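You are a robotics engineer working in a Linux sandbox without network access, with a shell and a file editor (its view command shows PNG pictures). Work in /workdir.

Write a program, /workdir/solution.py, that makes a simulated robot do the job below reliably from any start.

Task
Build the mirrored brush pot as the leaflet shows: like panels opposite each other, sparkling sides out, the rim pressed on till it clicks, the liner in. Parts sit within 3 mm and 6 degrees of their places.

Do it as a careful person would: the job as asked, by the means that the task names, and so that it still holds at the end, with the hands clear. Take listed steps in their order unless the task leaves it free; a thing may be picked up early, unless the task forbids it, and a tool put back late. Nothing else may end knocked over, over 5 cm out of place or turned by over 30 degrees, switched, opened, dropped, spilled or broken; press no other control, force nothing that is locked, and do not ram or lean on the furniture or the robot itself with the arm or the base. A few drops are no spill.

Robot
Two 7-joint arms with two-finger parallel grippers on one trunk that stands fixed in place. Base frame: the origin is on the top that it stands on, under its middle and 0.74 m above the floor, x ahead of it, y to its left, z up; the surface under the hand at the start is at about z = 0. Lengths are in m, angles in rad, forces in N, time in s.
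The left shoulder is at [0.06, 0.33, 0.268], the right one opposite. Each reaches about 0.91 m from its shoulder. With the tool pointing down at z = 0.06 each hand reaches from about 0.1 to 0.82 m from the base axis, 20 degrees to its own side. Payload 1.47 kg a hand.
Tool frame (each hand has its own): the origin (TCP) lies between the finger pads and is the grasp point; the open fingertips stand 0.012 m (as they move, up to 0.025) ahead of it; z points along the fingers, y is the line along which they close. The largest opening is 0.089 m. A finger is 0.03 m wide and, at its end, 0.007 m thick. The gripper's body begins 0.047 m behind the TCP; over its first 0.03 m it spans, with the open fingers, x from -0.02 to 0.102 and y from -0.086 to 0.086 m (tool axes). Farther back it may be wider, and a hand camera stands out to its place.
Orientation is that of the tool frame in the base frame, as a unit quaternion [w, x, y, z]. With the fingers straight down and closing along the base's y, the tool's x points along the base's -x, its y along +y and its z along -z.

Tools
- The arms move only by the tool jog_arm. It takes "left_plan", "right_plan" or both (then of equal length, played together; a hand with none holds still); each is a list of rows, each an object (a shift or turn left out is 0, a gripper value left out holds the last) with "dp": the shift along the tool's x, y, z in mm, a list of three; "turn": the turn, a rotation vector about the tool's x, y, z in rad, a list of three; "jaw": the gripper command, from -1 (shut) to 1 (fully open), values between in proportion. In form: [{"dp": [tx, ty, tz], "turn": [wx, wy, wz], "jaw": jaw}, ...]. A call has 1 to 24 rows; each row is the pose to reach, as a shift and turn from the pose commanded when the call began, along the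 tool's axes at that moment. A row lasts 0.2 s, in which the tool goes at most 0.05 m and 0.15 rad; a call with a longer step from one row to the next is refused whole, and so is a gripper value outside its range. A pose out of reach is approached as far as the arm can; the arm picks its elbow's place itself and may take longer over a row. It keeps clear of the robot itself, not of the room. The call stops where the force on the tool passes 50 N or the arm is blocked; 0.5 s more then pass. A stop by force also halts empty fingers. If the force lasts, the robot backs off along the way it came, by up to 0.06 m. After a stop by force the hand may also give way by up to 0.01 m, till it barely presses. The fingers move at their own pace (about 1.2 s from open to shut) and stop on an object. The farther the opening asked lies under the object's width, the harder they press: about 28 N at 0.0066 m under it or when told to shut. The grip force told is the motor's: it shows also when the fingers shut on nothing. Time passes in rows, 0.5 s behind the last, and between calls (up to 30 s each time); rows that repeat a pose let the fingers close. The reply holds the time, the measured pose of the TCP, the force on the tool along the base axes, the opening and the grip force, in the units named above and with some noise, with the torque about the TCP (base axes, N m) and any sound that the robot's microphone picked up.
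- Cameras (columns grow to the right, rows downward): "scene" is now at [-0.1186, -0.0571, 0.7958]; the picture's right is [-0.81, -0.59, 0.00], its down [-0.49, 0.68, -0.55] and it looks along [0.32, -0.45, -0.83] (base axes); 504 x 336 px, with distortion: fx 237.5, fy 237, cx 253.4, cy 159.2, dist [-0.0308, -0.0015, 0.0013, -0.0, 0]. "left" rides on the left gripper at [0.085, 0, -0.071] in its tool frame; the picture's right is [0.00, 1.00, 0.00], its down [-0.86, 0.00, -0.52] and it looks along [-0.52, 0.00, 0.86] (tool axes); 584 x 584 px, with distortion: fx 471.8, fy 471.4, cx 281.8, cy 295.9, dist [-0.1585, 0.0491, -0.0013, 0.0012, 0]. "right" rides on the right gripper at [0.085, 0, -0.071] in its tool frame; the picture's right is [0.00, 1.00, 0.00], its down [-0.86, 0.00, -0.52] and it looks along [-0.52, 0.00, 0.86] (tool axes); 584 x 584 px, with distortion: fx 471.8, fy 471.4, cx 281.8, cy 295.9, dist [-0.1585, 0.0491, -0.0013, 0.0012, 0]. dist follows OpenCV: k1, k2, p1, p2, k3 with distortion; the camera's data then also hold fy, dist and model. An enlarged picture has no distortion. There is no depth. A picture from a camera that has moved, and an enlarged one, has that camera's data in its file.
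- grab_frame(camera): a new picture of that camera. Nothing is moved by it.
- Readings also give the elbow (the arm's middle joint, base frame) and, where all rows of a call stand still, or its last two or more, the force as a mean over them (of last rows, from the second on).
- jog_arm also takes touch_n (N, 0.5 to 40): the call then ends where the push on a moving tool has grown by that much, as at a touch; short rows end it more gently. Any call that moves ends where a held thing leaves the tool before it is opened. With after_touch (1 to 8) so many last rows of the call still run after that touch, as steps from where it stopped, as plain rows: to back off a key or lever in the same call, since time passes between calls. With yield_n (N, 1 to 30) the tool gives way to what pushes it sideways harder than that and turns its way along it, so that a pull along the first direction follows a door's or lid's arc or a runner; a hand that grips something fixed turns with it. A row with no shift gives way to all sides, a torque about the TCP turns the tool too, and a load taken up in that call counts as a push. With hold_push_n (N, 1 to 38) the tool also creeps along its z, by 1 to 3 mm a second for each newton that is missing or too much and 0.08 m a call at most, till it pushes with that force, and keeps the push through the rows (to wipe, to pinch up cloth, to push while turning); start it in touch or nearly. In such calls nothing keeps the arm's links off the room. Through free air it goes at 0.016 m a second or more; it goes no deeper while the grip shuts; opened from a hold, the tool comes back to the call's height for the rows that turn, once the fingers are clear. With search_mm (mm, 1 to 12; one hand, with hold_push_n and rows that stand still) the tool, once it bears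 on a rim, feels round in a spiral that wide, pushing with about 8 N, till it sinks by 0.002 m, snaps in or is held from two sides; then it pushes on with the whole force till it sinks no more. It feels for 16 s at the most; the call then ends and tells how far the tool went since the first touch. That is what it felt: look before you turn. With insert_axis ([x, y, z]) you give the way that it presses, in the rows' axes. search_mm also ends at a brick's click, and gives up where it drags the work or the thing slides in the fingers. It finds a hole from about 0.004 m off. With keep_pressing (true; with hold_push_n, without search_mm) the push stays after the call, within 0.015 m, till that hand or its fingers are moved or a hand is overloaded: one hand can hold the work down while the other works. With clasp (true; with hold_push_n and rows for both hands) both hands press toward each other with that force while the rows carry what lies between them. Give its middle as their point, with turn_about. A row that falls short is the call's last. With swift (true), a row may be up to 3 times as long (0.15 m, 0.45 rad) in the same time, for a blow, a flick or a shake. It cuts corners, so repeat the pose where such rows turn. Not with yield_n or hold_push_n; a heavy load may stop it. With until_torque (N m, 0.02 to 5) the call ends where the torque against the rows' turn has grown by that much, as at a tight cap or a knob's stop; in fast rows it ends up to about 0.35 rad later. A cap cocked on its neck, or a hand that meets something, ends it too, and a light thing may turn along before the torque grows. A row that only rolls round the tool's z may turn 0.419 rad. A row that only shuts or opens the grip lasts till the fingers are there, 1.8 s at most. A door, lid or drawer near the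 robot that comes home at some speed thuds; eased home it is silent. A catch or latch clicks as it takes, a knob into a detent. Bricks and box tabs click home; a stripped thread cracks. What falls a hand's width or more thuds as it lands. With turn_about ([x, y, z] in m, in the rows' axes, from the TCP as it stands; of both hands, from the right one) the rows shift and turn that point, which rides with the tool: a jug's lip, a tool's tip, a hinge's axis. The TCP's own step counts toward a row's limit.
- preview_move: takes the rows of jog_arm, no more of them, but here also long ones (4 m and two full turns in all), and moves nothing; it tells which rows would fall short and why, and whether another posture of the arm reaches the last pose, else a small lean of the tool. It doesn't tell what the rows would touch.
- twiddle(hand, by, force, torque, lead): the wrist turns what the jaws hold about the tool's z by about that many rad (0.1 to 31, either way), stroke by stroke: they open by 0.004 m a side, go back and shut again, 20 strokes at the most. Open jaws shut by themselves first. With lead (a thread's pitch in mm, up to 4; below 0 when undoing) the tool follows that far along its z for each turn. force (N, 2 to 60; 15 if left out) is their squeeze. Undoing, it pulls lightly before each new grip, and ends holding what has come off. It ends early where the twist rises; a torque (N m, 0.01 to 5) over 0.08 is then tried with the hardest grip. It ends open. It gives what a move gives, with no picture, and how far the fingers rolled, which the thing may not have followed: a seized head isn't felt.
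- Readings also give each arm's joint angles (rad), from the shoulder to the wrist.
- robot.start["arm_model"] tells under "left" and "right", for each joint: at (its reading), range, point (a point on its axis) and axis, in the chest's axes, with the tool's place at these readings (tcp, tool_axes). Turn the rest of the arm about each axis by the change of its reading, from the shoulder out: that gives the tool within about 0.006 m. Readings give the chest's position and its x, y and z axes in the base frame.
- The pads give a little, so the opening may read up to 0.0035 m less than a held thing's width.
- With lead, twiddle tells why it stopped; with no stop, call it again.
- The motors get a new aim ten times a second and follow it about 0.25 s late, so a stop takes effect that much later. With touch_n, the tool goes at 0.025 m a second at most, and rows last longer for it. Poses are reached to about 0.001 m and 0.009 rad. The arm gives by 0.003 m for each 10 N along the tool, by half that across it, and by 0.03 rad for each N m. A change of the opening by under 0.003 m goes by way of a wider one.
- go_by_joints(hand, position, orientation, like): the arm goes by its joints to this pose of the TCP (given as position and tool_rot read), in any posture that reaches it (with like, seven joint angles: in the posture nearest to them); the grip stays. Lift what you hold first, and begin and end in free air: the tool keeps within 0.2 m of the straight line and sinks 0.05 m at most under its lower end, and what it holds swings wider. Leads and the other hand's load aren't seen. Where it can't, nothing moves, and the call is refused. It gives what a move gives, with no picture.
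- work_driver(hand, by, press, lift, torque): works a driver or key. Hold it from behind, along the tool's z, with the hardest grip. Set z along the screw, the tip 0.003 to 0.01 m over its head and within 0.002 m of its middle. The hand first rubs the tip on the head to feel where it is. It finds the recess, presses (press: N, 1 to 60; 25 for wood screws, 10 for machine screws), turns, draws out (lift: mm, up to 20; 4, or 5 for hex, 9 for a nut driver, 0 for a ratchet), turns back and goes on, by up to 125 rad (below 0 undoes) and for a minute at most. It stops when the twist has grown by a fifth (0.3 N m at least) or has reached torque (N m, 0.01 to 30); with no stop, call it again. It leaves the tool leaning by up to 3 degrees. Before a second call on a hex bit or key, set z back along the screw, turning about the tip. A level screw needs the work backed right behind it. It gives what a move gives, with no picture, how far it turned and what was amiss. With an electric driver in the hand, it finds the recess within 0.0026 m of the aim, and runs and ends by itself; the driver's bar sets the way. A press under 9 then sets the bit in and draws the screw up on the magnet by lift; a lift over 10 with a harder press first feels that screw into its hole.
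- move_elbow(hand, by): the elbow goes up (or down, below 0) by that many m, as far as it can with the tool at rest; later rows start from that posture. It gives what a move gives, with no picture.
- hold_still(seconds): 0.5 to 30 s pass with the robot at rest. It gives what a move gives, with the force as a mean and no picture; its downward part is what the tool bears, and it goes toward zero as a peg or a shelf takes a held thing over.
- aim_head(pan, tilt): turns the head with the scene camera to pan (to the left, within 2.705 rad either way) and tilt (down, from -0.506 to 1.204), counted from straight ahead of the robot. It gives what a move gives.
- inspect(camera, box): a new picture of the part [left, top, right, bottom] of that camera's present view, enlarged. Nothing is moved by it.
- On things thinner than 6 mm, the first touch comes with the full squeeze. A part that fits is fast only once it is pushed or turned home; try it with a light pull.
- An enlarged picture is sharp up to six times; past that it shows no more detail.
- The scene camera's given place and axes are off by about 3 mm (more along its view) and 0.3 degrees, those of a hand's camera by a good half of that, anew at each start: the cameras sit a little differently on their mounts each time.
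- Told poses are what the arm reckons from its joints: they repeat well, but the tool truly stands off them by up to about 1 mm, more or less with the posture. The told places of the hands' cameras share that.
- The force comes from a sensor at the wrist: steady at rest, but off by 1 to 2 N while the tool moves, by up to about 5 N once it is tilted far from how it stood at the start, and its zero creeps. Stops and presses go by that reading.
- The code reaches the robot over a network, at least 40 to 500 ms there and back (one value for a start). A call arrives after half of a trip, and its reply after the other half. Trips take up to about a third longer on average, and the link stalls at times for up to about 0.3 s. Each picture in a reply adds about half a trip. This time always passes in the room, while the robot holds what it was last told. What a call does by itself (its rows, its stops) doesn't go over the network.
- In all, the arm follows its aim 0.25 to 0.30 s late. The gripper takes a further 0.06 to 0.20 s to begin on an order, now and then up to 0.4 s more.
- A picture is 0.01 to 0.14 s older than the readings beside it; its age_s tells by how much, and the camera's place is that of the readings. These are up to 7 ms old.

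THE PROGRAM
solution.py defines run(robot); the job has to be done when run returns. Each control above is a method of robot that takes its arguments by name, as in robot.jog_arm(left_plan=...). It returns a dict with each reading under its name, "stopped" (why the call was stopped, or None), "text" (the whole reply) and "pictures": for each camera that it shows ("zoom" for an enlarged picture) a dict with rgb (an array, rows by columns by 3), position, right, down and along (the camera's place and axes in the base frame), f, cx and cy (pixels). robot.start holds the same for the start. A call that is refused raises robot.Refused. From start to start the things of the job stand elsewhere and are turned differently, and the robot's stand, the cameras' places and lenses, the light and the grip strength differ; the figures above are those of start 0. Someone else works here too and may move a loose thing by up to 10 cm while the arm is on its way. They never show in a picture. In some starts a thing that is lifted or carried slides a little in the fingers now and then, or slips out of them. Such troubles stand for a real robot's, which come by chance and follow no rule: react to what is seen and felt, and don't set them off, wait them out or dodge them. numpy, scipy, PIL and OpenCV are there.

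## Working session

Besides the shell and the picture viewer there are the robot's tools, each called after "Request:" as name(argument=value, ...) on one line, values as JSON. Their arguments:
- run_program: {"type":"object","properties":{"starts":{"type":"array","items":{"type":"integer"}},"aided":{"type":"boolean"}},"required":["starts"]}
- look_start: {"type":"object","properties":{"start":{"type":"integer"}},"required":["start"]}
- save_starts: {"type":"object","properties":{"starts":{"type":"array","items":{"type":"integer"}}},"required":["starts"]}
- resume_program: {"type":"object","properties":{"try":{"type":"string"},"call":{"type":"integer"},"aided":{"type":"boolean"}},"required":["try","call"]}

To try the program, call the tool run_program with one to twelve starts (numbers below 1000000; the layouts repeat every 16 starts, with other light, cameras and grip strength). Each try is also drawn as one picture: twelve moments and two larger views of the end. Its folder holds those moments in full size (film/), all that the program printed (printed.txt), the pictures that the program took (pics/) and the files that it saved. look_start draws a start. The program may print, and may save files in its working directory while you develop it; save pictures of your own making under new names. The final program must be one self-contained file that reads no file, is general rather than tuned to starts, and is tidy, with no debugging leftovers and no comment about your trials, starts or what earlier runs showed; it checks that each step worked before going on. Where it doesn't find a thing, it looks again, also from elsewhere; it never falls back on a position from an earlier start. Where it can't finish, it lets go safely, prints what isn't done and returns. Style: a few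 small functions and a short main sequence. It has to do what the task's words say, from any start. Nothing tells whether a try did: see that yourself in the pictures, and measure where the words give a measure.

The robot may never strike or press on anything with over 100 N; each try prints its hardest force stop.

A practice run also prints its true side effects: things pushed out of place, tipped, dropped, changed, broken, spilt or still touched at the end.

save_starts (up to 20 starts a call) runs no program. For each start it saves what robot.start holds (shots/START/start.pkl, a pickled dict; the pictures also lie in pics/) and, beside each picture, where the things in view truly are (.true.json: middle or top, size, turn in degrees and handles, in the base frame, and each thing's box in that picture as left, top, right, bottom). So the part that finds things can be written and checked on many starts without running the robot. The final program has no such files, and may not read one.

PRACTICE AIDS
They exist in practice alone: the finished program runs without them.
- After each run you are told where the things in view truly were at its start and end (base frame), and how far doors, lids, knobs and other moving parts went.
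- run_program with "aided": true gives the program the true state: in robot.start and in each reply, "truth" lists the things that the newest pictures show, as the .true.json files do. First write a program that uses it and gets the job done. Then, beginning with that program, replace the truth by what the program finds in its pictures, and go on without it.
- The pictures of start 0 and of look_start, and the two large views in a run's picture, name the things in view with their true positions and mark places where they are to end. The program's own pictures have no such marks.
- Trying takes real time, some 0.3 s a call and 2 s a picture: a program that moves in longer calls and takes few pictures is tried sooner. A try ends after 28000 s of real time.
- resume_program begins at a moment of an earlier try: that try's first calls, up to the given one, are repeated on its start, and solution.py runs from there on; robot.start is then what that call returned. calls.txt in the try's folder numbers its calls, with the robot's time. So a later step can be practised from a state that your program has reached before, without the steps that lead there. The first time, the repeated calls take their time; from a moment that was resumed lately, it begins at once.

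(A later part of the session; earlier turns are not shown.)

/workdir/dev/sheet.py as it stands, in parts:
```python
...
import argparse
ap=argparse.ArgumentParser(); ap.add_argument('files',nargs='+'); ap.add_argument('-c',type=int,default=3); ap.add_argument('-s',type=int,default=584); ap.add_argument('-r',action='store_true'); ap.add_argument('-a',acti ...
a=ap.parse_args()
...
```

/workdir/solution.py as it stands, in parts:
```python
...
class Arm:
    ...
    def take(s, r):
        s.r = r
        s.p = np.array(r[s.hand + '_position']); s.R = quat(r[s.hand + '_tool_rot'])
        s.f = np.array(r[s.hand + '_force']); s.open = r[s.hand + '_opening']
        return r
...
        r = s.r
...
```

```bash
cd /workdir; cat > dev/base.py <<'E'
import numpy as np, pickle, cv2, re, time
from scipy.spatial.transform import Rotation as Rot

def quat(q): return Rot.from_quat([q[1], q[2], q[3], q[0]]).as_matrix()
def rz(a): return Rot.from_euler('z', a).as_matrix()
def ry(a): return Rot.from_euler('y', a).as_matrix()
def wrap(a, p=2*np.pi): return (a + p/2) % p - p/2
FLIP = np.diag([1., -1., -1.])
def tool(head, lean=0.): return rz(head) @ ry(lean) @ FLIP
CAM = np.array([0.085, 0, -0.071]); CAM_AX = np.array([-0.5167, 0, 0.8561])
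np.set_printoptions(precision=4, suppress=True, linewidth=200)

class Arm:
    def __init__(s, robot, hand='right'):
        s.robot, s.hand = robot, hand
        s.base = np.array([0.06, -0.33 if hand == 'right' else 0.33, 0])
        s.take(robot.start)
    def take(s, r):
        s.r = r
        s.p = np.array(r[s.hand + '_position']); s.R = quat(r[s.hand + '_tool_rot'])
        s.f = np.array(r[s.hand + '_force']); s.open = r[s.hand + '_opening']
        return r
    def show(s, tag=''):
        r = s.r
        skip = ('left' if s.hand == 'right' else 'right', 'chest', 'head', 'text', 'pictures', 'truth', s.hand + '_elbow', s.hand + ' joints', s.hand + '_joint')
        print(tag, {k.replace(s.hand + '_', ''): v for k, v in r.items() if not k.startswith(skip)})
    def polar(s, p, R):
        d = p - s.base; b = np.arctan2(d[1], d[0])
        h, l, t = Rot.from_matrix(R @ FLIP).as_euler('ZYX')
        return np.array([b, np.hypot(d[0], d[1]), d[2], wrap(h - b), l, t])
    def cart(s, c):
        return s.base + [c[1] * np.cos(c[0]), c[1] * np.sin(c[0]), c[2]], Rot.from_euler('ZYX', [c[0] + c[3], c[4], c[5]]).as_matrix() @ FLIP
    def rows(s, poses, jaw=None):
        rows = [dict(dp=list(s.R.T @ (np.array(p) - s.p) * 1000), turn=list(Rot.from_matrix(s.R.T @ R).as_rotvec())) for p, R in poses]
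        if jaw is not None:
            for r in rows: r['jaw'] = jaw
        return rows
    def jog(s, poses, jaw=None, **kw):
        return s.take(s.robot.jog_arm(**{s.hand + '_plan': s.rows(poses, jaw)}, **kw))
    def swing(s, p, R, jaw=None):
        a, b = s.polar(s.p, s.R), s.polar(np.array(p, float), R); d = b - a
        n = int(max(np.linalg.norm([d[0] * max(a[1], b[1]), d[1], d[2]]) / 0.04, np.linalg.norm([d[0] + d[3], d[4], d[5]]) / 0.13)) + 1
        P = [s.cart(a + d * i / n) for i in range(1, n + 1)]
        for i in range(0, n, 22):
            r = s.jog(P[i:i + 22], jaw)
            if r['stopped']: break
        return r
    def move(s, p=None, R=None, jaw=None, step=0.04, **kw):
        p = s.p if p is None else np.array(p, float); R = s.R if R is None else R
        w = Rot.from_matrix(s.R.T @ R).as_rotvec()
        n = min(24, int(max(np.linalg.norm(p - s.p) / step, np.linalg.norm(w) / 0.13)) + 1)
        return s.jog([(s.p + (p - s.p) * i / n, s.R @ Rot.from_rotvec(w * i / n).as_matrix()) for i in range(1, n + 1)], jaw, **kw)
    def grip(s, jaw):
        return s.take(s.robot.jog_arm(**{s.hand + '_plan': [dict(jaw=jaw)]}))
    def view(s, target, dist, head, lean):
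        R = tool(head, lean)
        return s.swing(np.array(target) - R @ (CAM + CAM_AX * dist), R)

def jaw(w): return w / 0.0445 - 1

def project(pic, P):
    d = np.atleast_2d(P) - pic['position']
    z = d @ pic['along']; x = d @ pic['right'] / z; y = d @ pic['down'] / z
    if 'dist' in pic:
        k1, k2, p1, p2, k3 = pic['dist']; r2 = x * x + y * y
        k = 1 + r2 * (k1 + r2 * (k2 + r2 * k3))
        x, y = x * k + 2 * p1 * x * y + p2 * (r2 + 2 * x * x), y * k + p1 * (r2 + 2 * y * y) + 2 * p2 * x * y
    return np.stack([pic['f'] * x + pic['cx'], pic.get('fy', pic['f']) * y + pic['cy']], -1)

def camnow(a):
    if not hasattr(a, 'lens'): a.lens = a.robot.start['pictures'].get(a.hand) or a.robot.grab_frame(camera=a.hand)['pictures'][a.hand]
    c = dict(a.lens)
    c['position'] = a.p + a.R @ CAM; c['along'] = a.R @ CAM_AX; c['right'] = a.R[:, 1]; c['down'] = np.cross(c['along'], c['right'])
    return c

def zoom(a, P, size):
    c = camnow(a); u, v = project(c, np.array(P, float))[0]
    H, W = c['rgb'].shape[:2]
    h = np.clip(size / 2 * c['f'] / ((np.array(P) - c['position']) @ c['along']), 20, min(H, W) / 2)
    u = np.clip(u, h, W - h); v = np.clip(v, h, H - h)
    return a.robot.inspect(camera=a.hand, box=[int(u - h), int(v - h), int(u + h), int(v + h)])

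def things(r, name): return [t for t in r['truth'] if name in t['name']]
E
cat > dev/e1.py <<'E'
def run(robot):
    a = Arm(robot)
    foot = things(robot.start, 'foot')[0]; c = np.array(foot['centre'])
    a.swing([0.36, -0.33, 0.33], tool(0)); a.show()
    out = []
    for j in (1, jaw(0.03)):
        a.grip(j)
        for al in range(-150, 151, 30):
            for z in (0.01, 0.13, 0.26):
                for th in ((-0.5, -0.25, 0, 0.25, 0.5) if j < 1 else (0,)):
                    rs = (0.36, 0.26, 0.22, 0.2, 0.18, 0.16, 0.14, 0.12, 0.10, 0.08)
                    r = robot.preview_move(right_plan=a.rows([([0.06 + d, -0.33, z], tool(np.radians(al), th)) for d in rs]))
                    out.append((j, al, z, th, r['text']))
    pickle.dump(out, open('reach.pkl', 'wb'))
    a.grip(jaw(0.07))
    a.move([c[0] + 0.02, c[1], 0.25]); a.show()
    a.move([c[0] + 0.02, c[1], 0.06]); a.show()
    a.move([c[0] + 0.02, c[1], 0.02], touch_n=4, step=0.003); a.show('touch')
    a.jog([(a.p, a.R)] * 4, hold_push_n=20); a.show('press')
    for k in range(3):
        a.move(a.p + [0.03, 0, 0], step=0.004, hold_push_n=20); a.show('drag')
        r = robot.grab_frame(camera='right'); print(things(r, 'foot'))
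    a.move(a.p + [0, 0, 0.2])
E
cat dev/base.py dev/e1.py > solution.py
```

```text
(no output)
```

Request:
run_program(starts=[2], aided=true)

```text
start 2: the program ran to its end; ended at 74 s after 214 calls; force stops 0; side effects: none; picture: runs/005_start2/film.png
truly, at the start (base frame, m): stone pot foot middle [0.197, -0.33, 0.012], turned -94.0 degrees; grooved post middle [0.206, -0.169, 0.079], turned 180.0 degrees; crushed mirror panel middle [0.136, -0.54, 0.064], turned -68.0 degrees; grooved post middle [0.206, -0.227, 0.079], turned 180.0 degrees; glitter panel middle [0.169, -0.628, 0.064], turned -68.0 degrees; grooved post middle [0.264, -0.169, 0.079], turned 180.0 degrees; crushed mirror panel middle [0.184, -0.521, 0.064], turned -68.0 degrees; grooved post middle [0.264, -0.227, 0.079], turned 180.0 degrees; glitter panel middle [0.217, -0.609, 0.064], turned -68.0 degrees; teal pot liner middle [0.318, -0.53, 0.068], turned 175.0 degrees; square pot rim middle [0.111, -0.136, 0.009], turned 81.0 degrees; panel block middle [0.176, -0.575, 0.017], turned -68.0 degrees; braced canvas middle [0.27, 0.095, 0.008], turned 0.0 degrees; brush pot leaflet middle [0.528, -0.343, 0.133], turned -80.0 degrees; post block middle [0.235, -0.198, 0.012], turned -90.0 degrees; short frame moulding middle [0.275, 0.217, 0.011], turned -180.0 degrees
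truly, at the end (base frame, m): stone pot foot middle [0.197, -0.33, 0.012], turned -94.0 degrees; grooved post middle [0.206, -0.169, 0.079], turned 180.0 degrees; crushed mirror panel middle [0.136, -0.54, 0.064], turned -68.0 degrees; grooved post middle [0.206, -0.227, 0.079], turned 180.0 degrees; glitter panel middle [0.169, -0.628, 0.064], turned -68.0 degrees; grooved post middle [0.264, -0.169, 0.079], turned 180.0 degrees; grooved post middle [0.264, -0.227, 0.079], turned 180.0 degrees; glitter panel middle [0.217, -0.609, 0.064], turned -68.0 degrees; teal pot liner middle [0.318, -0.53, 0.068], turned 175.0 degrees; square pot rim middle [0.111, -0.136, 0.009], turned 81.0 degrees; post block middle [0.235, -0.198, 0.012], turned -90.0 degrees; brush pot leaflet middle [0.528, -0.343, 0.133], turned -80.0 degrees; panel block middle [0.176, -0.575, 0.017], turned -68.0 degrees; braced canvas middle [0.27, 0.095, 0.008], turned 0.0 degrees; short frame moulding middle [0.275, 0.217, 0.011], turned -180.0 degrees
 0.2], 'torque': [0.03, -0.01, 0.0], 'opening': 0.0696, 'gripper_force': 0.1}
 {'stopped': None, 'clock': 61.4, 'position': [0.2182, -0.3313, 0.0715], 'tool_rot': [0.001, 1.0, 0.0, 0.0], 'force': [0.0, 0.1, 0.1], 'torque': [-0.03, 0.01, 0.0], 'opening': 0.0696, 'gripper_force': 0.1, 'right hand out of reach, approached as far as the arm can': 'row 5 (row 5: joint 2, 4 at its end (1 is at the shoulder); short by 0.011 m and 0.0 rad)'}
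touch {'stopped': None, 'clock': 63.6, 'position': [0.2204, -0.3306, 0.0667], 'tool_rot': [0.002, 1.0, -0.001, -0.007], 'force': [-0.1, 0.0, 0.4], 'torque': [0.0, -0.03, 0.0], 'opening': 0.0696, 'gripper_force': 0.1, 'right hand out of reach, approached as far as the arm can': 'row 3 (row 3: joint 2, 4 at its end (1 is at the shoulder); short by 0.004 m and 0.0 rad)'}
press {'stopped': None, 'clock': 64.8, 'position': [0.2214, -0.33, 0.0608], 'tool_rot': [0.002, 1.0, 0.0, -0.007], 'force': [-0.1, -0.2, 0.2], 'mean force': [0.31, 0.05, -0.07], 'torque': [0.03, -0.02, 0.0], 'opening': 0.0696, 'gripper_force': 0.1, 'right hand out of reach, approached as far as the arm can': 'row 2 (row 2: joint 2, 4 at its end (1 is at the shoulder); short by 0.0 m and 0.0 rad)'}
drag {'stopped': None, 'clock': 67.7, 'position': [0.25, -0.33, 0.0378], 'tool_rot': [0.001, 1.0, 0.0, -0.003], 'force': [-4.0, 0.1, 11.4], 'torque': [0.01, -0.03, 0.01], 'opening': 0.0731, 'gripper_force': 5.5}
[{'name': 'stone pot foot', 'centre': [0.197, -0.33, 0.012], 'size': [0.116, 0.116, 0.024], 'yaw': -94.0, 'tilt': 0, 'foot_top_z': [0.0, 0.024]}]
drag {'stopped': 'stopped in row 3 (right hand): the held thing left the tool; the commanded pose is now the measured one', 'clock': 69.3, 'position': [0.2547, -0.3302, 0.0368], 'tool_rot': [0.002, 1.0, -0.001, -0.002], 'force': [1.5, -0.4, 4.8], 'torque': [-0.06, -0.06, 0.03], 'opening': 0.0721, 'gripper_force': 0.3, 'stopped in row 3 (right hand)': 'the held thing left the tool; the commanded pose is now the measured one'}
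[{'name': 'stone pot foot', 'centre': [0.197, -0.33, 0.012], 'size': [0.116, 0.116, 0.024], 'yaw': -94.0, 'tilt': 0, 'foot_top_z': [0.0, 0.024]}]
drag {'stopped': None, 'clock': 72.6, 'position': [0.284, -0.3282, 0.0184], 'tool_rot': [0.0, 1.0, 0.0, -0.002], 'force': [-1.8, 1.6, 10.2], 'torque': [0.2, -0.2, 0.05], 'opening': 0.0721, 'gripper_force': 3.8}
[{'name': 'stone pot foot', 'centre': [0.197, -0.33, 0.012], 'size': [0.116, 0.116, 0.024], 'yaw': -94.0, 'tilt': 0, 'foot_top_z': [0.0, 0.024]}]
```

```bash
cd /workdir; python3 - <<'E'
import pickle,re
out=pickle.load(open('runs/005_start2/reach.pkl','rb'))
rs = (0.36, 0.26, 0.22, 0.2, 0.18, 0.16, 0.14, 0.12, 0.10, 0.08)
T={}
for j,al,z,th,t in out:
    m=re.search(r'\(row (\d+): (.*?); short by ([\d.]+) m and ([\d.]+)',t)
    if not m: s='<80   '
    else:
        why='B' if 'body' in m[2] else ('J'+''.join(re.findall(r'\d',m[2].split(' at')[0])) if 'joint' in m[2] else m[2][:12])
        s='%3d%-3s'%(1000*(rs[int(m[1])-1]+float(m[3])),why)
    T[j==1,z,th,al]=s
print(' '*16,' '.join('%6d'%a for a in range(-150,151,30)))
for op in (False,True):
  for z in (0.01,0.13,0.26):
    for th in (-0.5,-0.25,0,0.25,0.5):
        if (op,z,th,0) in T: print('%5s %.2f %5.2f  '%(op,z,th),' '.join(T[op,z,th,a] for a in range(-150,151,30)))
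E
```

```text
                   -150   -120    -90    -60    -30      0     30     60     90    120    150
False 0.01 -0.50   125B   119B   149B   197B   205B   231B   194B   191J4  149B   119B   123B  
False 0.01 -0.25   146J47 150J47 168B   199B   206J4  166B   165B   192J4  162J4  137J4  148J47
False 0.01  0.00   197J47 179J4  180J4  180J4  179J4  179J4  180J4  180J4  180J4  179J4  180J4 
False 0.01  0.25   240B   195J4  162J4  137J4  118J4  119B   118J4  139J4  170B   205B   206J4 
False 0.01  0.50   195B   191J4  149B   115B    98B    88B   106B   116B   149B   197B   210B  
False 0.13 -0.50   115B   108B   133B   141B   241J24 273J4  247J24 170J24 134B   116B   118B  
False 0.13 -0.25   131B   116B   130B   135B   172J24 195J24 185J24 150J24 130B   119B   139B  
False 0.13  0.00   150B   125B   150B   124B   126B   130B   130B   122B   130B   125B   149B  
False 0.13  0.25   200J47 150J24 130B   111B   103B    95B   101B   109B   132B   144B   172J24
False 0.13  0.50   253J47 170J24 134B   105B   106B    98B   105B   105B   131B   151B   246J4 
False 0.26 -0.50   100B   100B   119B   130B   138B   143J2  132B   135B   124B    99B    98B  
False 0.26 -0.25    90B   100B   120B   119B   101B    96B    99B   110B   123B   108B    95B  
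False 0.26  0.00    90B   110B   129B   109B    90B    90B    99B   115B   121B   118B   101B  
False 0.26  0.25   150B   119B   128B   108B    90B    93B    90B   108B   120B   128B   130B  
False 0.26  0.50   166B   130B   125B   100B   100B   100B    93B   103B   119B   138B   170B  
 True 0.01  0.00   197J47 179J4  180J4  180J4  179J4  179J4  180J4  180J4  180J4  179J4  180J4 
 True 0.13  0.00   150B   136B   155B   145B   126B   130B   130B   145B   156B   145B   149B  
 True 0.26  0.00   100B   119B   139B   118B   100B   <80    100B   124B   130B   126B   108B  
```

```bash
cd /workdir; cat > dev/e1.py <<'E'
def run(robot):
    a = Arm(robot)
    foot = things(robot.start, 'foot')[0]; c = np.array(foot['centre'])
    R = tool(0, 0.25)
    tip = R @ [0, 0, 0.025]
    a.swing(c + [0.0, 0, 0.28] - tip, R, jaw=-1); a.show()
    a.move(c + [0.0, 0, 0.03] - tip); a.show()
    a.move(c - tip, touch_n=4, step=0.003); a.show('touch')
    a.move(a.p - [0, 0, 0.015], touch_n=15, step=0.001); a.show('press')
    for k in range(3):
        a.move(a.p + [0.03, 0, 0], step=0.004); a.show('drag')
        r = robot.grab_frame(camera='right'); print(things(r, 'foot'))
    a.move(a.p + [0, 0, 0.2])
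E
cat dev/base.py dev/e1.py > solution.py
```

```text
(no output)
```

Request:
run_program(starts=[2], aided=true)

```text
start 2: the program ran to its end; ended at 23 s after 12 calls; force stops 0; side effects: none; picture: runs/006_start2/film.png
truly, at the start (base frame, m): stone pot foot middle [0.197, -0.33, 0.012], turned -94.0 degrees; grooved post middle [0.206, -0.169, 0.079], turned 180.0 degrees; crushed mirror panel middle [0.136, -0.54, 0.064], turned -68.0 degrees; grooved post middle [0.206, -0.227, 0.079], turned 180.0 degrees; glitter panel middle [0.169, -0.628, 0.064], turned -68.0 degrees; grooved post middle [0.264, -0.169, 0.079], turned 180.0 degrees; crushed mirror panel middle [0.184, -0.521, 0.064], turned -68.0 degrees; grooved post middle [0.264, -0.227, 0.079], turned 180.0 degrees; glitter panel middle [0.217, -0.609, 0.064], turned -68.0 degrees; teal pot liner middle [0.318, -0.53, 0.068], turned 175.0 degrees; square pot rim middle [0.111, -0.136, 0.009], turned 81.0 degrees; panel block middle [0.176, -0.575, 0.017], turned -68.0 degrees; braced canvas middle [0.27, 0.095, 0.008], turned 0.0 degrees; brush pot leaflet middle [0.528, -0.343, 0.133], turned -80.0 degrees; post block middle [0.235, -0.198, 0.012], turned -90.0 degrees; short frame moulding middle [0.275, 0.217, 0.011], turned -180.0 degrees
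truly, at the end (base frame, m): stone pot foot middle [0.197, -0.33, 0.012], turned -94.0 degrees; grooved post middle [0.206, -0.169, 0.079], turned 180.0 degrees; crushed mirror panel middle [0.136, -0.54, 0.064], turned -68.0 degrees; grooved post middle [0.206, -0.227, 0.079], turned 180.0 degrees; glitter panel middle [0.169, -0.628, 0.064], turned -68.0 degrees; grooved post middle [0.264, -0.169, 0.079], turned 180.0 degrees; crushed mirror panel middle [0.184, -0.521, 0.064], turned -68.0 degrees; grooved post middle [0.264, -0.227, 0.079], turned 180.0 degrees; glitter panel middle [0.217, -0.609, 0.064], turned -68.0 degrees; teal pot liner middle [0.318, -0.53, 0.068], turned 175.0 degrees; square pot rim middle [0.111, -0.136, 0.009], turned 81.0 degrees; post block middle [0.235, -0.198, 0.012], turned -90.0 degrees; brush pot leaflet middle [0.528, -0.343, 0.133], turned -80.0 degrees; braced canvas middle [0.27, 0.095, 0.008], turned 0.0 degrees; panel block middle [0.176, -0.575, 0.017], turned -68.0 degrees; short frame moulding middle [0.275, 0.217, 0.011], turned -180.0 degrees
.001, 0.992, 0.002, -0.125], 'force': [0.4, -0.2, 0.1], 'torque': [0.02, 0.04, -0.01], 'opening': 0.0, 'gripper_force': 22.7}
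 {'stopped': None, 'clock': 8.7, 'position': [0.2031, -0.3293, 0.0667], 'tool_rot': [0.001, 0.992, 0.0, -0.126], 'force': [-0.1, -0.1, 0.2], 'torque': [0.01, -0.03, -0.01], 'opening': 0.0, 'gripper_force': 22.8}
touch {'stopped': "stopped in row 8 (right hand): the force on the tool changed by as much as was asked; the commanded pose now lies on the row's line, as far along as the tool got", 'clock': 10.9, 'position': [0.2034, -0.3297, 0.0512], 'tool_rot': [0.001, 0.992, 0.0, -0.124], 'force': [-0.2, -0.2, 0.9], 'torque': [0.02, 0.0, 0.01], 'opening': 0.0, 'gripper_force': 21.9, 'stopped in row 8 (right hand)': "the force on the tool changed by as much as was asked; the commanded pose now lies on the row's line, as far along as the tool got"}
press {'stopped': "stopped in row 6 (right hand): the force on the tool changed by as much as was asked; the commanded pose now lies on the row's line, as far along as the tool got", 'clock': 12.8, 'position': [0.2035, -0.3298, 0.0512], 'tool_rot': [0.001, 0.992, 0.0, -0.124], 'force': [-0.1, -0.1, 0.4], 'torque': [-0.01, -0.06, 0.0], 'opening': 0.0, 'gripper_force': 22.5, 'stopped in row 6 (right hand)': "the force on the tool changed by as much as was asked; the commanded pose now lies on the row's line, as far along as the tool got"}
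drag {'stopped': None, 'clock': 15.2, 'position': [0.2344, -0.3298, 0.0513], 'tool_rot': [0.001, 0.992, 0.0, -0.124], 'force': [0.2, 0.3, 0.0], 'torque': [-0.05, 0.02, 0.01], 'opening': 0.0, 'gripper_force': 22.3}
[{'name': 'stone pot foot', 'centre': [0.197, -0.33, 0.012], 'size': [0.116, 0.116, 0.024], 'yaw': -94.0, 'tilt': 0, 'foot_top_z': [0.0, 0.024]}]
drag {'stopped': None, 'clock': 17.9, 'position': [0.2635, -0.3297, 0.0506], 'tool_rot': [0.001, 0.992, 0.0, -0.124], 'force': [0.0, 0.0, -0.1], 'torque': [0.0, 0.0, -0.01], 'opening': 0.0, 'gripper_force': 23.0}
[{'name': 'stone pot foot', 'centre': [0.197, -0.33, 0.012], 'size': [0.116, 0.116, 0.024], 'yaw': -94.0, 'tilt': 0, 'foot_top_z': [0.0, 0.024]}]
drag {'stopped': None, 'clock': 20.6, 'position': [0.2935, -0.3294, 0.0505], 'tool_rot': [0.0, 0.992, 0.0, -0.124], 'force': [-0.1, 0.2, 0.0], 'torque': [-0.05, -0.03, 0.0], 'opening': 0.0, 'gripper_force': 22.4}
[{'name': 'stone pot foot', 'centre': [0.197, -0.33, 0.012], 'size': [0.116, 0.116, 0.024], 'yaw': -94.0, 'tilt': 0, 'foot_top_z': [0.0, 0.024]}]
```

```bash
cd /workdir; python3 - <<'E'
s=open('dev/e1.py').read()
s=s.replace("a.move(a.p - [0, 0, 0.015], touch_n=15, step=0.001)","a.move(a.p - [0, 0, 0.006], step=0.002)")
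open('dev/e1.py','w').write(s)
E
cat dev/base.py dev/e1.py > solution.py
```

```text
(no output)
```

Request:
run_program(starts=[2], aided=true)

```text
start 2: the program ran to its end; ended at 22 s after 12 calls; force stops 1, the hardest at 50 N; side effects: none; picture: runs/007_start2/film.png
truly, at the start (base frame, m): stone pot foot middle [0.197, -0.33, 0.012], turned -94.0 degrees; grooved post middle [0.206, -0.169, 0.079], turned 180.0 degrees; crushed mirror panel middle [0.136, -0.54, 0.064], turned -68.0 degrees; grooved post middle [0.206, -0.227, 0.079], turned 180.0 degrees; glitter panel middle [0.169, -0.628, 0.064], turned -68.0 degrees; grooved post middle [0.264, -0.169, 0.079], turned 180.0 degrees; crushed mirror panel middle [0.184, -0.521, 0.064], turned -68.0 degrees; grooved post middle [0.264, -0.227, 0.079], turned 180.0 degrees; glitter panel middle [0.217, -0.609, 0.064], turned -68.0 degrees; teal pot liner middle [0.318, -0.53, 0.068], turned 175.0 degrees; square pot rim middle [0.111, -0.136, 0.009], turned 81.0 degrees; panel block middle [0.176, -0.575, 0.017], turned -68.0 degrees; braced canvas middle [0.27, 0.095, 0.008], turned 0.0 degrees; brush pot leaflet middle [0.528, -0.343, 0.133], turned -80.0 degrees; post block middle [0.235, -0.198, 0.012], turned -90.0 degrees; short frame moulding middle [0.275, 0.217, 0.011], turned -180.0 degrees
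truly, at the end (base frame, m): stone pot foot middle [0.2, -0.33, 0.012], turned -93.0 degrees; grooved post middle [0.206, -0.169, 0.079], turned 180.0 degrees; crushed mirror panel middle [0.136, -0.54, 0.064], turned -68.0 degrees; grooved post middle [0.206, -0.227, 0.079], turned 180.0 degrees; glitter panel middle [0.169, -0.628, 0.064], turned -68.0 degrees; grooved post middle [0.264, -0.169, 0.079], turned 180.0 degrees; crushed mirror panel middle [0.184, -0.521, 0.064], turned -68.0 degrees; grooved post middle [0.264, -0.227, 0.079], turned 180.0 degrees; glitter panel middle [0.217, -0.609, 0.064], turned -68.0 degrees; teal pot liner middle [0.318, -0.53, 0.068], turned 175.0 degrees; square pot rim middle [0.111, -0.136, 0.009], turned 81.0 degrees; post block middle [0.235, -0.198, 0.012], turned -90.0 degrees; brush pot leaflet middle [0.528, -0.343, 0.133], turned -80.0 degrees; panel block middle [0.176, -0.575, 0.017], turned -68.0 degrees; braced canvas middle [0.27, 0.095, 0.008], turned 0.0 degrees; short frame moulding middle [0.275, 0.217, 0.011], turned -180.0 degrees
per_force': 22.7}
 {'stopped': None, 'clock': 8.7, 'position': [0.2038, -0.3297, 0.0661], 'tool_rot': [-0.002, 0.991, -0.001, -0.131], 'force': [0.0, 0.3, 0.3], 'torque': [-0.03, -0.02, 0.01], 'opening': 0.0, 'gripper_force': 22.8}
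touch {'stopped': "stopped in row 7 (right hand): the force on the tool changed by as much as was asked; the commanded pose now lies on the row's line, as far along as the tool got", 'clock': 10.8, 'position': [0.2031, -0.3295, 0.0512], 'tool_rot': [-0.002, 0.992, -0.001, -0.129], 'force': [-0.1, 0.2, 1.0], 'torque': [-0.03, 0.06, 0.01], 'opening': 0.0, 'gripper_force': 22.6, 'stopped in row 7 (right hand)': "the force on the tool changed by as much as was asked; the commanded pose now lies on the row's line, as far along as the tool got"}
press {'stopped': None, 'clock': 12.2, 'position': [0.2033, -0.3295, 0.0511], 'tool_rot': [-0.002, 0.992, -0.001, -0.13], 'force': [-9.3, -0.2, 22.4], 'torque': [-0.05, 0.13, -0.01], 'opening': 0.0, 'gripper_force': 22.5}
drag {'stopped': None, 'clock': 14.6, 'position': [0.2305, -0.3299, 0.0514], 'tool_rot': [-0.002, 0.991, -0.001, -0.134], 'force': [-14.9, 0.1, 24.7], 'torque': [-0.03, 0.16, 0.0], 'opening': 0.0, 'gripper_force': 22.5}
[{'name': 'stone pot foot', 'centre': [0.199, -0.33, 0.012], 'size': [0.116, 0.116, 0.024], 'yaw': -94.0, 'tilt': 0, 'foot_top_z': [0.0, 0.024]}]
drag {'stopped': 'stopped in row 5 (right hand): the force on the tool passed its limit at 50 N (the readings are from after the stop); the commanded pose is now the measured one', 'clock': 16.6, 'position': [0.2424, -0.3296, 0.0515], 'tool_rot': [-0.004, 0.991, -0.002, -0.134], 'force': [0.5, -0.8, 0.7], 'torque': [0.04, 0.0, -0.02], 'opening': 0.0, 'gripper_force': 22.6, 'stops so far': '1, the hardest at 50 N', 'stopped in row 5 (right hand)': 'the force on the tool passed its limit at 50 N (the readings are from after the stop); the commanded pose is now the measured one'}
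[{'name': 'stone pot foot', 'centre': [0.2, -0.33, 0.012], 'size': [0.116, 0.116, 0.024], 'yaw': -93.0, 'tilt': 0, 'foot_top_z': [0.0, 0.024]}]
drag {'stopped': None, 'clock': 19.3, 'position': [0.2722, -0.3302, 0.0514], 'tool_rot': [-0.004, 0.991, -0.001, -0.135], 'force': [0.3, -0.2, -0.2], 'torque': [0.02, 0.05, -0.01], 'opening': 0.0, 'gripper_force': 22.7, 'stops so far': '1, the hardest at 50 N'}
[{'name': 'stone pot foot', 'centre': [0.2, -0.33, 0.012], 'size': [0.116, 0.116, 0.024], 'yaw': -93.0, 'tilt': 0, 'foot_top_z': [0.0, 0.024]}]
```

```bash
cd /workdir; cat > dev/tools.py <<'E'
import json,numpy as np,cv2,sys
sys.path.insert(0,'/workdir/dev')
from base import *
from PIL import Image
def load(f):
    d=json.load(open(f[:-4]+'.json')); d={k:(np.array(v,float) if isinstance(v,list) else v) for k,v in d.items()}
    d['rgb']=np.array(Image.open(f).convert('RGB')); return d
def rect(pic,o,ex,ey,hx,hy,res):
    u=np.arange(-hx,hx,res); v=np.arange(-hy,hy,res)
    P=np.array(o)+u[None,:,None]*np.array(ex)+v[:,None,None]*np.array(ey)
    q=project(pic,P.reshape(-1,3)).reshape(len(v),len(u),2).astype(np.float32)
    return cv2.remap(pic['rgb'],q[...,0],q[...,1],cv2.INTER_CUBIC)
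def ruler(im,hx,hy,res,step,lab):
    im=np.clip(im*255./np.percentile(im,99.5),0,255).astype(np.uint8).copy()
    for k in range(-200,201):
        x=int(round((k*step+hx)/res)); y=int(round((k*step+hy)/res))
        for j in range(-200,201):
            if k%lab==0 or j%lab==0:
                yy=int(round((j*step+hy)/res))
                if 0<=x<im.shape[1] and 0<=yy<im.shape[0]: im[yy,x]=(255,0,255)
        if k%lab==0:
            cv2.putText(im,'%g'%round(k*step*1000,1),(x-8,10),0,0.35,(255,0,0)); cv2.putText(im,'%g'%round(k*step*1000,1),(0,y+3),0,0.35,(255,0,0))
    return im
def edges(prof,res,h,thr):
    from scipy.ndimage import gaussian_filter1d
    g=np.linalg.norm(gaussian_filter1d(prof.astype(float),1.5,axis=0,order=1),axis=1); out=[]
    for i in range(1,len(g)-1):
        if g[i]>thr and g[i]>=g[i-1] and g[i]>g[i+1]:
            d=0.5*(g[i-1]-g[i+1])/(g[i-1]-2*g[i]+g[i+1]); out.append('%.2f(%d)'%(((i+d)*res-h)*1000,g[i]*3))
    return ' '.join(out)
E
cat > /tmp/m.py <<'E'
import sys; sys.path.insert(0,'/workdir/dev')
from tools import *
D='runs/003_start0/pics/'
p=load(D+'019_zoom.png'); R=rz(np.radians(105.8))
im=rect(p,[.213,-.393,.024],R[:,0],R[:,1],.066,.066,.0002)
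for y in (150,510): print('foot',edges(im[y-10:y+10].mean(0),.0002,.066,1)); print('foot',edges(im[:,y-10:y+10].mean(1),.0002,.066,1))
p=load(D+'034_zoom.png'); R=rz(np.radians(-176))
im=rect(p,[.082,-.177,.014],R[:,0],R[:,1],.055,.055,.0002)
for y in (95,275): print('rim',edges(im[y-5:y+5].mean(0),.0002,.055,3)); print('rim',edges(im[:,y-5:y+5].mean(1),.0002,.055,3))
p=load(D+'016_zoom.png'); R=rz(np.radians(177))
im=rect(p,[.252,-.216,.136],R[:,0],R[:,1],.012,.012,.00004); a=ruler(im,.012,.012,.00004,.001,2)
p=load(D+'017_zoom.png')
im=rect(p,[.249,-.274,.145],R[:,0],R[:,1],.012,.012,.00004); b=ruler(im,.012,.012,.00004,.001,2)
p=load(D+'021_zoom.png'); R=rz(np.radians(-107))
im=rect(p,[.299,-.588,.034],R[:,0],R[:,1],.1,.1,.2/600); c=ruler(im,.1,.1,.2/600,.005,4)
Image.fromarray(np.hstack([a[:600],b[:600],c[:600]])).save('/tmp/v.png')
E
python3 /tmp/m.py
```

```text
foot -65.59(3) -64.63(4) -63.22(9) -60.27(7) -59.01(18) -58.18(10) -56.29(3) -49.52(4) -46.70(4) -46.05(4) -42.22(3) -41.17(52) -37.37(4) -35.90(4) -34.62(6) -33.69(6) -32.43(53) -24.73(3) -23.97(3) -21.81(4) -17.91(3) -13.60(3) -12.12(5) -9.84(8) -1.06(4) 0.87(7) 3.11(5) 4.74(3) 5.58(4) 8.16(4) 9.11(5) 11.24(5) 19.68(5) 22.16(3) 24.47(3) 25.84(4) 30.81(47) 33.82(5) 35.15(5) 36.31(6) 37.58(24) 39.46(86) 41.66(3) 42.50(5) 43.28(5) 45.46(5) 49.82(5) 56.86(33) 59.06(5)
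foot -61.14(49) -59.83(10) -58.75(5) -57.60(4) -56.32(6) -53.63(3) -48.56(4) -43.64(85) -42.22(6) -38.92(13) -37.78(14) -35.05(69) -34.12(12) -29.99(7) -27.59(5) -26.56(4) -11.01(4) -6.47(4) -3.84(4) -2.79(3) 13.69(6) 15.12(3) 16.54(3) 19.85(4) 21.79(4) 22.93(6) 28.22(75) 30.02(6) 30.81(4) 32.16(5) 33.49(6) 35.59(33) 36.93(17) 37.76(6) 41.44(4) 44.21(3) 45.00(3) 52.13(3) 53.11(5) 54.45(54) 55.76(4) 56.75(5) 58.88(5) 59.80(7) 61.18(3) 62.67(4) 63.55(4)
foot -65.50(4) -64.46(5) -61.99(4) -60.48(4) -59.45(7) -58.69(20) -54.86(8) -53.88(4) -52.45(4) -48.01(3) -45.69(7) -41.60(25) -40.14(5) -36.94(3) -32.57(35) -31.41(3) -28.43(3) -24.59(4) -14.17(3) -9.71(3) -6.72(3) -5.82(3) 1.09(4) 3.51(4) 11.33(4) 12.15(3) 13.70(3) 15.70(3) 28.09(5) 30.45(29) 31.65(4) 33.83(5) 36.06(4) 37.48(19) 39.25(73) 40.89(3) 43.58(6) 49.01(4) 50.22(6) 53.17(5) 54.29(7) 55.88(4) 57.00(5) 59.67(3) 60.70(6) 61.75(4)
foot -64.56(3) -63.82(3) -63.13(3) -61.04(14) -59.59(3) -58.32(3) -54.66(5) -52.52(4) -48.31(5) -46.49(4) -43.57(91) -41.85(8) -38.57(3) -37.51(12) -34.77(86) -31.58(3) -30.03(3) -26.93(3) -21.80(3) -17.33(7) -14.02(5) -13.21(4) -12.09(3) -8.29(3) -5.76(4) -3.91(4) -2.27(4) -1.03(3) 0.22(4) 1.91(3) 8.28(3) 9.18(3) 10.86(3) 12.01(3) 13.84(11) 15.24(7) 18.02(9) 20.57(5) 24.37(5) 26.99(5) 28.51(85) 30.02(4) 33.46(3) 35.84(47) 37.18(27) 38.08(7) 39.51(4) 40.57(3) 42.72(4) 43.71(3) 46.07(6) 47.35(3) 50.01(4) 53.65(4) 54.69(53) 56.65(6) 57.66(3) 58.82(5) 59.74(6) 62.18(5) 63.90(5) 65.48(3)
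rim -46.83(114) -42.15(88) -39.50(107) -33.18(91) -29.82(67) 29.83(78) 31.80(45) 33.39(64) 39.49(14) 41.99(50) 46.41(148) 47.81(14) 49.15(16) 50.87(10)
rim -53.01(14) -51.75(11) -51.03(26) -49.67(100) -47.25(9) -45.92(69) -42.17(78) -34.35(166) -32.90(9) -31.75(153) 26.35(103) 30.52(127) 38.35(59) 40.28(106) 43.46(101)
rim -46.65(128) -28.18(135) -26.89(58) -23.87(19) -22.23(17) -20.66(12) -18.88(9) 26.59(88) 27.86(63) 28.65(67) 46.59(138) 48.55(12) 50.53(14) 51.62(10) 53.81(10)
rim -52.98(11) -51.21(27) -49.87(96) -31.25(123) -23.84(9) 17.69(14) 19.77(18) 20.62(36) 24.67(86) 43.46(106)
```

View /tmp/v.png

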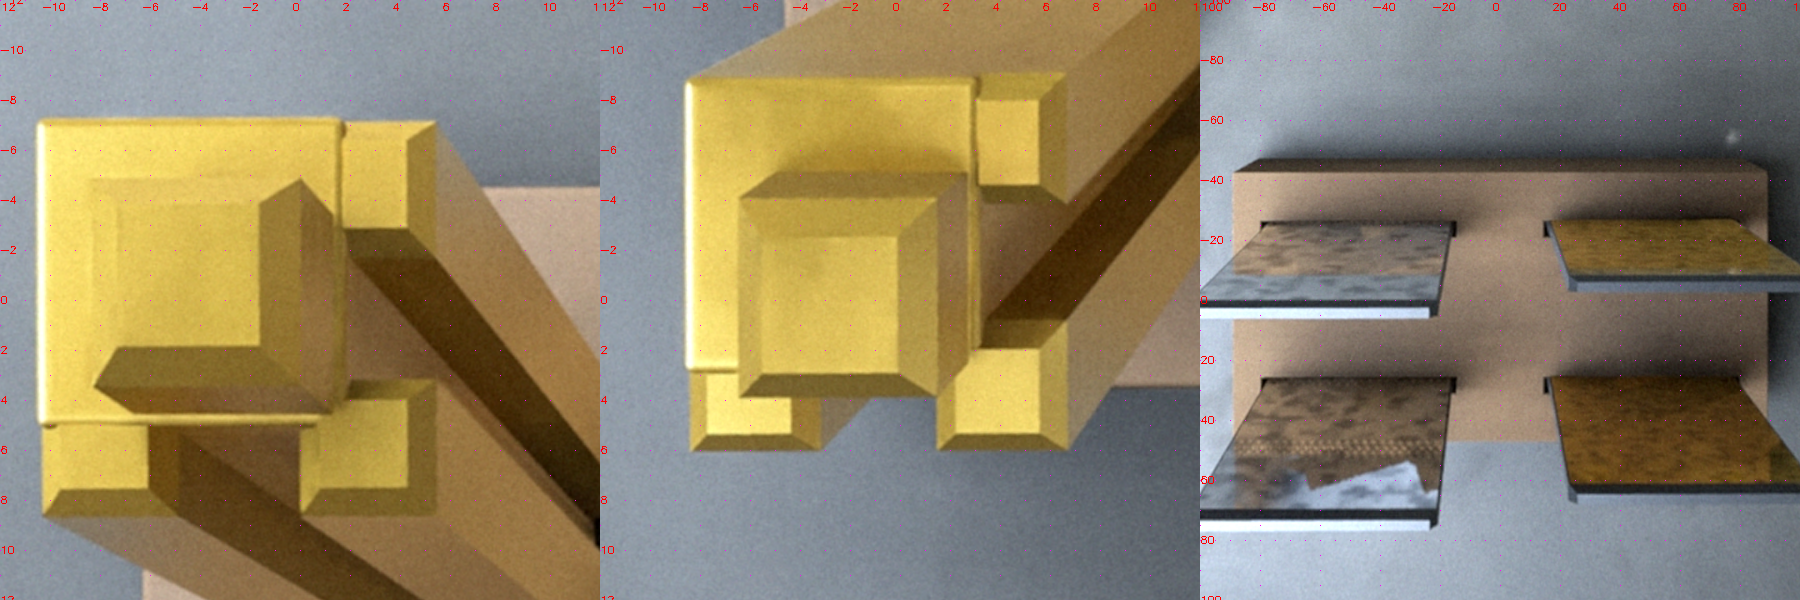

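```bash
cd /workdir; python3 - <<'E'
s=open('dev/base.py').read()
s=s.replace("""        print(tag, {k.replace(s.hand + '_', ''): v for k, v in r.items() if not k.startswith(skip)})""",
"""        print(tag, (r['stopped'] or '')[11:62], ' '.join('%s=%s' % (k.replace(s.hand + '_', '')[:5], v) for k, v in r.items() if not k.startswith(skip + ('stopped', 'clock'))))""")
open('dev/base.py','w').write(s)
E
cat > dev/e1.py <<'E'
def run(robot):
    a = Arm(robot); l = Arm(robot, 'left')
    foot = things(robot.start, 'foot')[0]; c = np.array(foot['centre']); fy = np.radians(foot['yaw'])
    posts = things(robot.start, 'grooved')
    post = max(posts, key=lambda t: t['centre'][0] + t['centre'][1]); pc = np.array(post['centre']); py = np.radians(post['yaw'])
    l.move(l.p + [0, 0.08, 0.03])
    R = tool(np.pi / 2, 0.7); l.move(c + [0, 0, 0.08] - R @ (CAM + CAM_AX * 0.5), R); l.show('left')
    R = tool(py + np.pi)
    a.swing([pc[0], pc[1], 0.28], R, jaw=jaw(0.032))
    a.move([pc[0], pc[1], 0.19], R); zoom(a, pc + [0, 0, 0.03], 0.09); robot.grab_frame(camera='right')
    a.move([pc[0], pc[1], 0.13], R, touch_n=5); a.show('down')
    a.move([pc[0], pc[1], 0.13], R); a.show('fix')
    zoom(l, a.p, 0.25)
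    a.grip(-1); a.show('grip'); robot.grab_frame(camera='right')
    a.move(a.p + [0, 0, 0.02], step=0.004); a.show('lift')
    a.move(a.p + [0, 0, 0.13]); a.show('lift'); robot.grab_frame(camera='right')
    zoom(a, a.p - [0, 0, 0.04], 0.10)
    ty = fy + np.pi / 2 * np.round(wrap(py - fy) / (np.pi / 2))
    s = c + rz(ty) @ [-0.036, -0.036, 0]; R = tool(ty + np.pi)
    a.swing([s[0], s[1], 0.28], R)
    a.move([s[0], s[1], 0.15], R); a.move([s[0], s[1], 0.147], R); a.show('hover')
    r = zoom(a, [s[0], s[1], 0.03], 0.06); print(things(r, 'grooved'), s)
    zoom(l, [s[0], s[1], 0.1], 0.25); zoom(l, [s[0], s[1], 0.03], 0.08)
    for z in (0.142, 0.140, 0.138, 0.136, 0.134, 0.132, 0.131, 0.130, 0.129):
        a.move([s[0], s[1], z], R); a.show('in %.3f' % z)
    for k in range(3):
        a.move(a.p - [0, 0, 0.002]); a.show('push')
        if a.f[2] > 25: break
    zoom(l, [s[0], s[1], 0.03], 0.08)
    for k in range(8):
        a.move(a.p + [0, 0, 0.002]); a.show('pull')
        if a.p[2] > 0.134: break
    r = robot.grab_frame(camera='right'); print(things(r, 'foot'))
    a.move([s[0], s[1], 0.13], R); a.show('back')
    a.move(a.p + a.R[:, 1] * 0.03, step=0.003); a.show('drag y')
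    r = robot.grab_frame(camera='right'); print(things(r, 'foot'))
    a.move(a.p + a.R[:, 0] * 0.05, step=0.003); a.show('drag x')
    r = robot.grab_frame(camera='right'); print(things(r, 'foot'))
    a.grip(jaw(0.032)); a.move(a.p + [0, 0, 0.08]); zoom(a, a.p - [0, 0, 0.13], 0.14)
E
cat dev/base.py dev/e1.py > solution.py
```

```text
(no output)
```

Request:
run_program(starts=[4], aided=true)

```text
start 4: the program ran to its end; ended at 53 s after 52 calls; force stops 0; side effects: none; picture: runs/008_start4/film.png
truly, at the start (base frame, m): stone pot foot middle [0.297, -0.35, 0.012], turned 75.0 degrees; grooved post middle [0.116, -0.172, 0.079], turned 174.0 degrees; crushed mirror panel middle [0.118, -0.497, 0.064], turned -81.0 degrees; grooved post middle [0.11, -0.23, 0.079], turned 174.0 degrees; glitter panel middle [0.129, -0.591, 0.064], turned -81.0 degrees; grooved post middle [0.173, -0.178, 0.079], turned 174.0 degrees; crushed mirror panel middle [0.169, -0.49, 0.064], turned -81.0 degrees; grooved post middle [0.168, -0.235, 0.079], turned 174.0 degrees; glitter panel middle [0.18, -0.583, 0.064], turned -81.0 degrees; teal pot liner middle [0.106, -0.73, 0.068], turned 41.0 degrees; square pot rim middle [0.342, -0.066, 0.009], turned 44.0 degrees; braced canvas middle [0.27, 0.095, 0.008], turned 0.0 degrees; panel block middle [0.149, -0.54, 0.017], turned -81.0 degrees; post block middle [0.142, -0.204, 0.012], turned -96.0 degrees; brush pot leaflet middle [0.539, -0.41, 0.133], turned -80.0 degrees
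truly, at the end (base frame, m): stone pot foot middle [0.319, -0.386, 0.012], turned 72.0 degrees; grooved post middle [0.116, -0.172, 0.079], turned 174.0 degrees; crushed mirror panel middle [0.118, -0.497, 0.064], turned -81.0 degrees; grooved post middle [0.11, -0.23, 0.079], turned 174.0 degrees; glitter panel middle [0.129, -0.591, 0.064], turned -81.0 degrees; grooved post middle [0.364, -0.362, 0.079], turned 162.0 degrees; crushed mirror panel middle [0.169, -0.49, 0.064], turned -81.0 degrees; grooved post middle [0.168, -0.235, 0.079], turned 174.0 degrees; glitter panel middle [0.18, -0.583, 0.064], turned -81.0 degrees; teal pot liner middle [0.106, -0.73, 0.068], turned 41.0 degrees; square pot rim middle [0.342, -0.066, 0.009], turned 44.0 degrees; brush pot leaflet middle [0.539, -0.41, 0.133], turned -80.0 degrees; braced canvas middle [0.27, 0.095, 0.008], turned 0.0 degrees; panel block middle [0.149, -0.54, 0.017], turned -81.0 degrees; post block middle [0.142, -0.204, 0.012], turned -96.0 degrees
it=[0.3434, -0.3253, 0.1319] tool_=[-0.001, 0.991, -0.132, 0.003] force=[-2.4, -1.3, 15.4] torqu=[-0.17, 0.14, -0.02] openi=0.016 gripp=28.0
push  posit=[0.3437, -0.3253, 0.1308] tool_=[-0.002, 0.991, -0.132, 0.006] force=[-1.7, -1.3, 17.5] torqu=[-0.2, 0.05, -0.01] openi=0.016 gripp=27.9
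push  posit=[0.3444, -0.3247, 0.1287] tool_=[-0.001, 0.991, -0.132, 0.005] force=[-1.8, -2.3, 17.0] torqu=[-0.22, 0.03, -0.01] openi=0.016 gripp=27.7
pull  posit=[0.3442, -0.3249, 0.1287] tool_=[-0.002, 0.991, -0.132, 0.006] force=[-0.6, -1.4, 12.8] torqu=[-0.21, -0.03, -0.01] openi=0.016 gripp=28.0
pull  posit=[0.343, -0.3249, 0.1285] tool_=[-0.002, 0.991, -0.132, 0.005] force=[0.0, -1.5, 8.5] torqu=[-0.1, -0.09, -0.01] openi=0.016 gripp=28.2
pull  posit=[0.3422, -0.3248, 0.1283] tool_=[-0.002, 0.992, -0.13, 0.003] force=[-0.5, 0.5, 6.3] torqu=[-0.05, 0.04, -0.02] openi=0.016 gripp=28.1
pull  posit=[0.3405, -0.3245, 0.1284] tool_=[-0.002, 0.992, -0.128, 0.003] force=[1.2, -0.3, 2.2] torqu=[-0.12, -0.09, 0.0] openi=0.016 gripp=27.6
pull  posit=[0.3403, -0.3246, 0.1288] tool_=[-0.003, 0.992, -0.128, 0.0] force=[0.5, -0.6, -0.9] torqu=[0.0, -0.07, -0.01] openi=0.016 gripp=28.5
pull  posit=[0.3403, -0.3248, 0.1311] tool_=[-0.003, 0.992, -0.128, 0.0] force=[0.4, -0.4, -0.6] torqu=[0.01, 0.02, 0.0] openi=0.016 gripp=28.5
pull  posit=[0.3401, -0.3248, 0.1332] tool_=[-0.003, 0.992, -0.128, 0.0] force=[0.4, 0.2, -0.7] torqu=[-0.04, -0.02, -0.01] openi=0.016 gripp=27.5
pull  posit=[0.3403, -0.3247, 0.1354] tool_=[-0.003, 0.992, -0.128, 0.0] force=[-0.1, 0.1, -0.9] torqu=[-0.01, -0.01, -0.01] openi=0.016 gripp=28.3
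[{'name': 'stone pot foot', 'centre': [0.297, -0.35, 0.012], 'size': [0.116, 0.116, 0.024], 'yaw': 75.0, 'tilt': 0, 'foot_top_z': [0.0, 0.024]}]
back  posit=[0.3408, -0.324, 0.1296] tool_=[-0.002, 0.991, -0.132, -0.001] force=[-0.4, -0.9, -0.4] torqu=[-0.13, 0.05, 0.01] openi=0.016 gripp=28.2
drag y  posit=[0.3333, -0.3528, 0.1303] tool_=[-0.006, 0.991, -0.134, 0.003] force=[1.3, 3.5, 0.0] torqu=[0.31, -0.07, -0.11] openi=0.016 gripp=28.0
[{'name': 'stone pot foot', 'centre': [0.288, -0.371, 0.012], 'size': [0.116, 0.116, 0.024], 'yaw': 69.0, 'tilt': 0, 'foot_top_z': [0.0, 0.024]}]
drag x  posit=[0.3805, -0.3663, 0.1296] tool_=[0.001, 0.991, -0.135, 0.0] force=[-3.2, 0.4, -1.6] torqu=[-0.05, 0.05, -0.12] openi=0.016 gripp=27.9
[{'name': 'stone pot foot', 'centre': [0.319, -0.386, 0.012], 'size': [0.116, 0.116, 0.024], 'yaw': 72.0, 'tilt': 0, 'foot_top_z': [0.0, 0.024]}]
```

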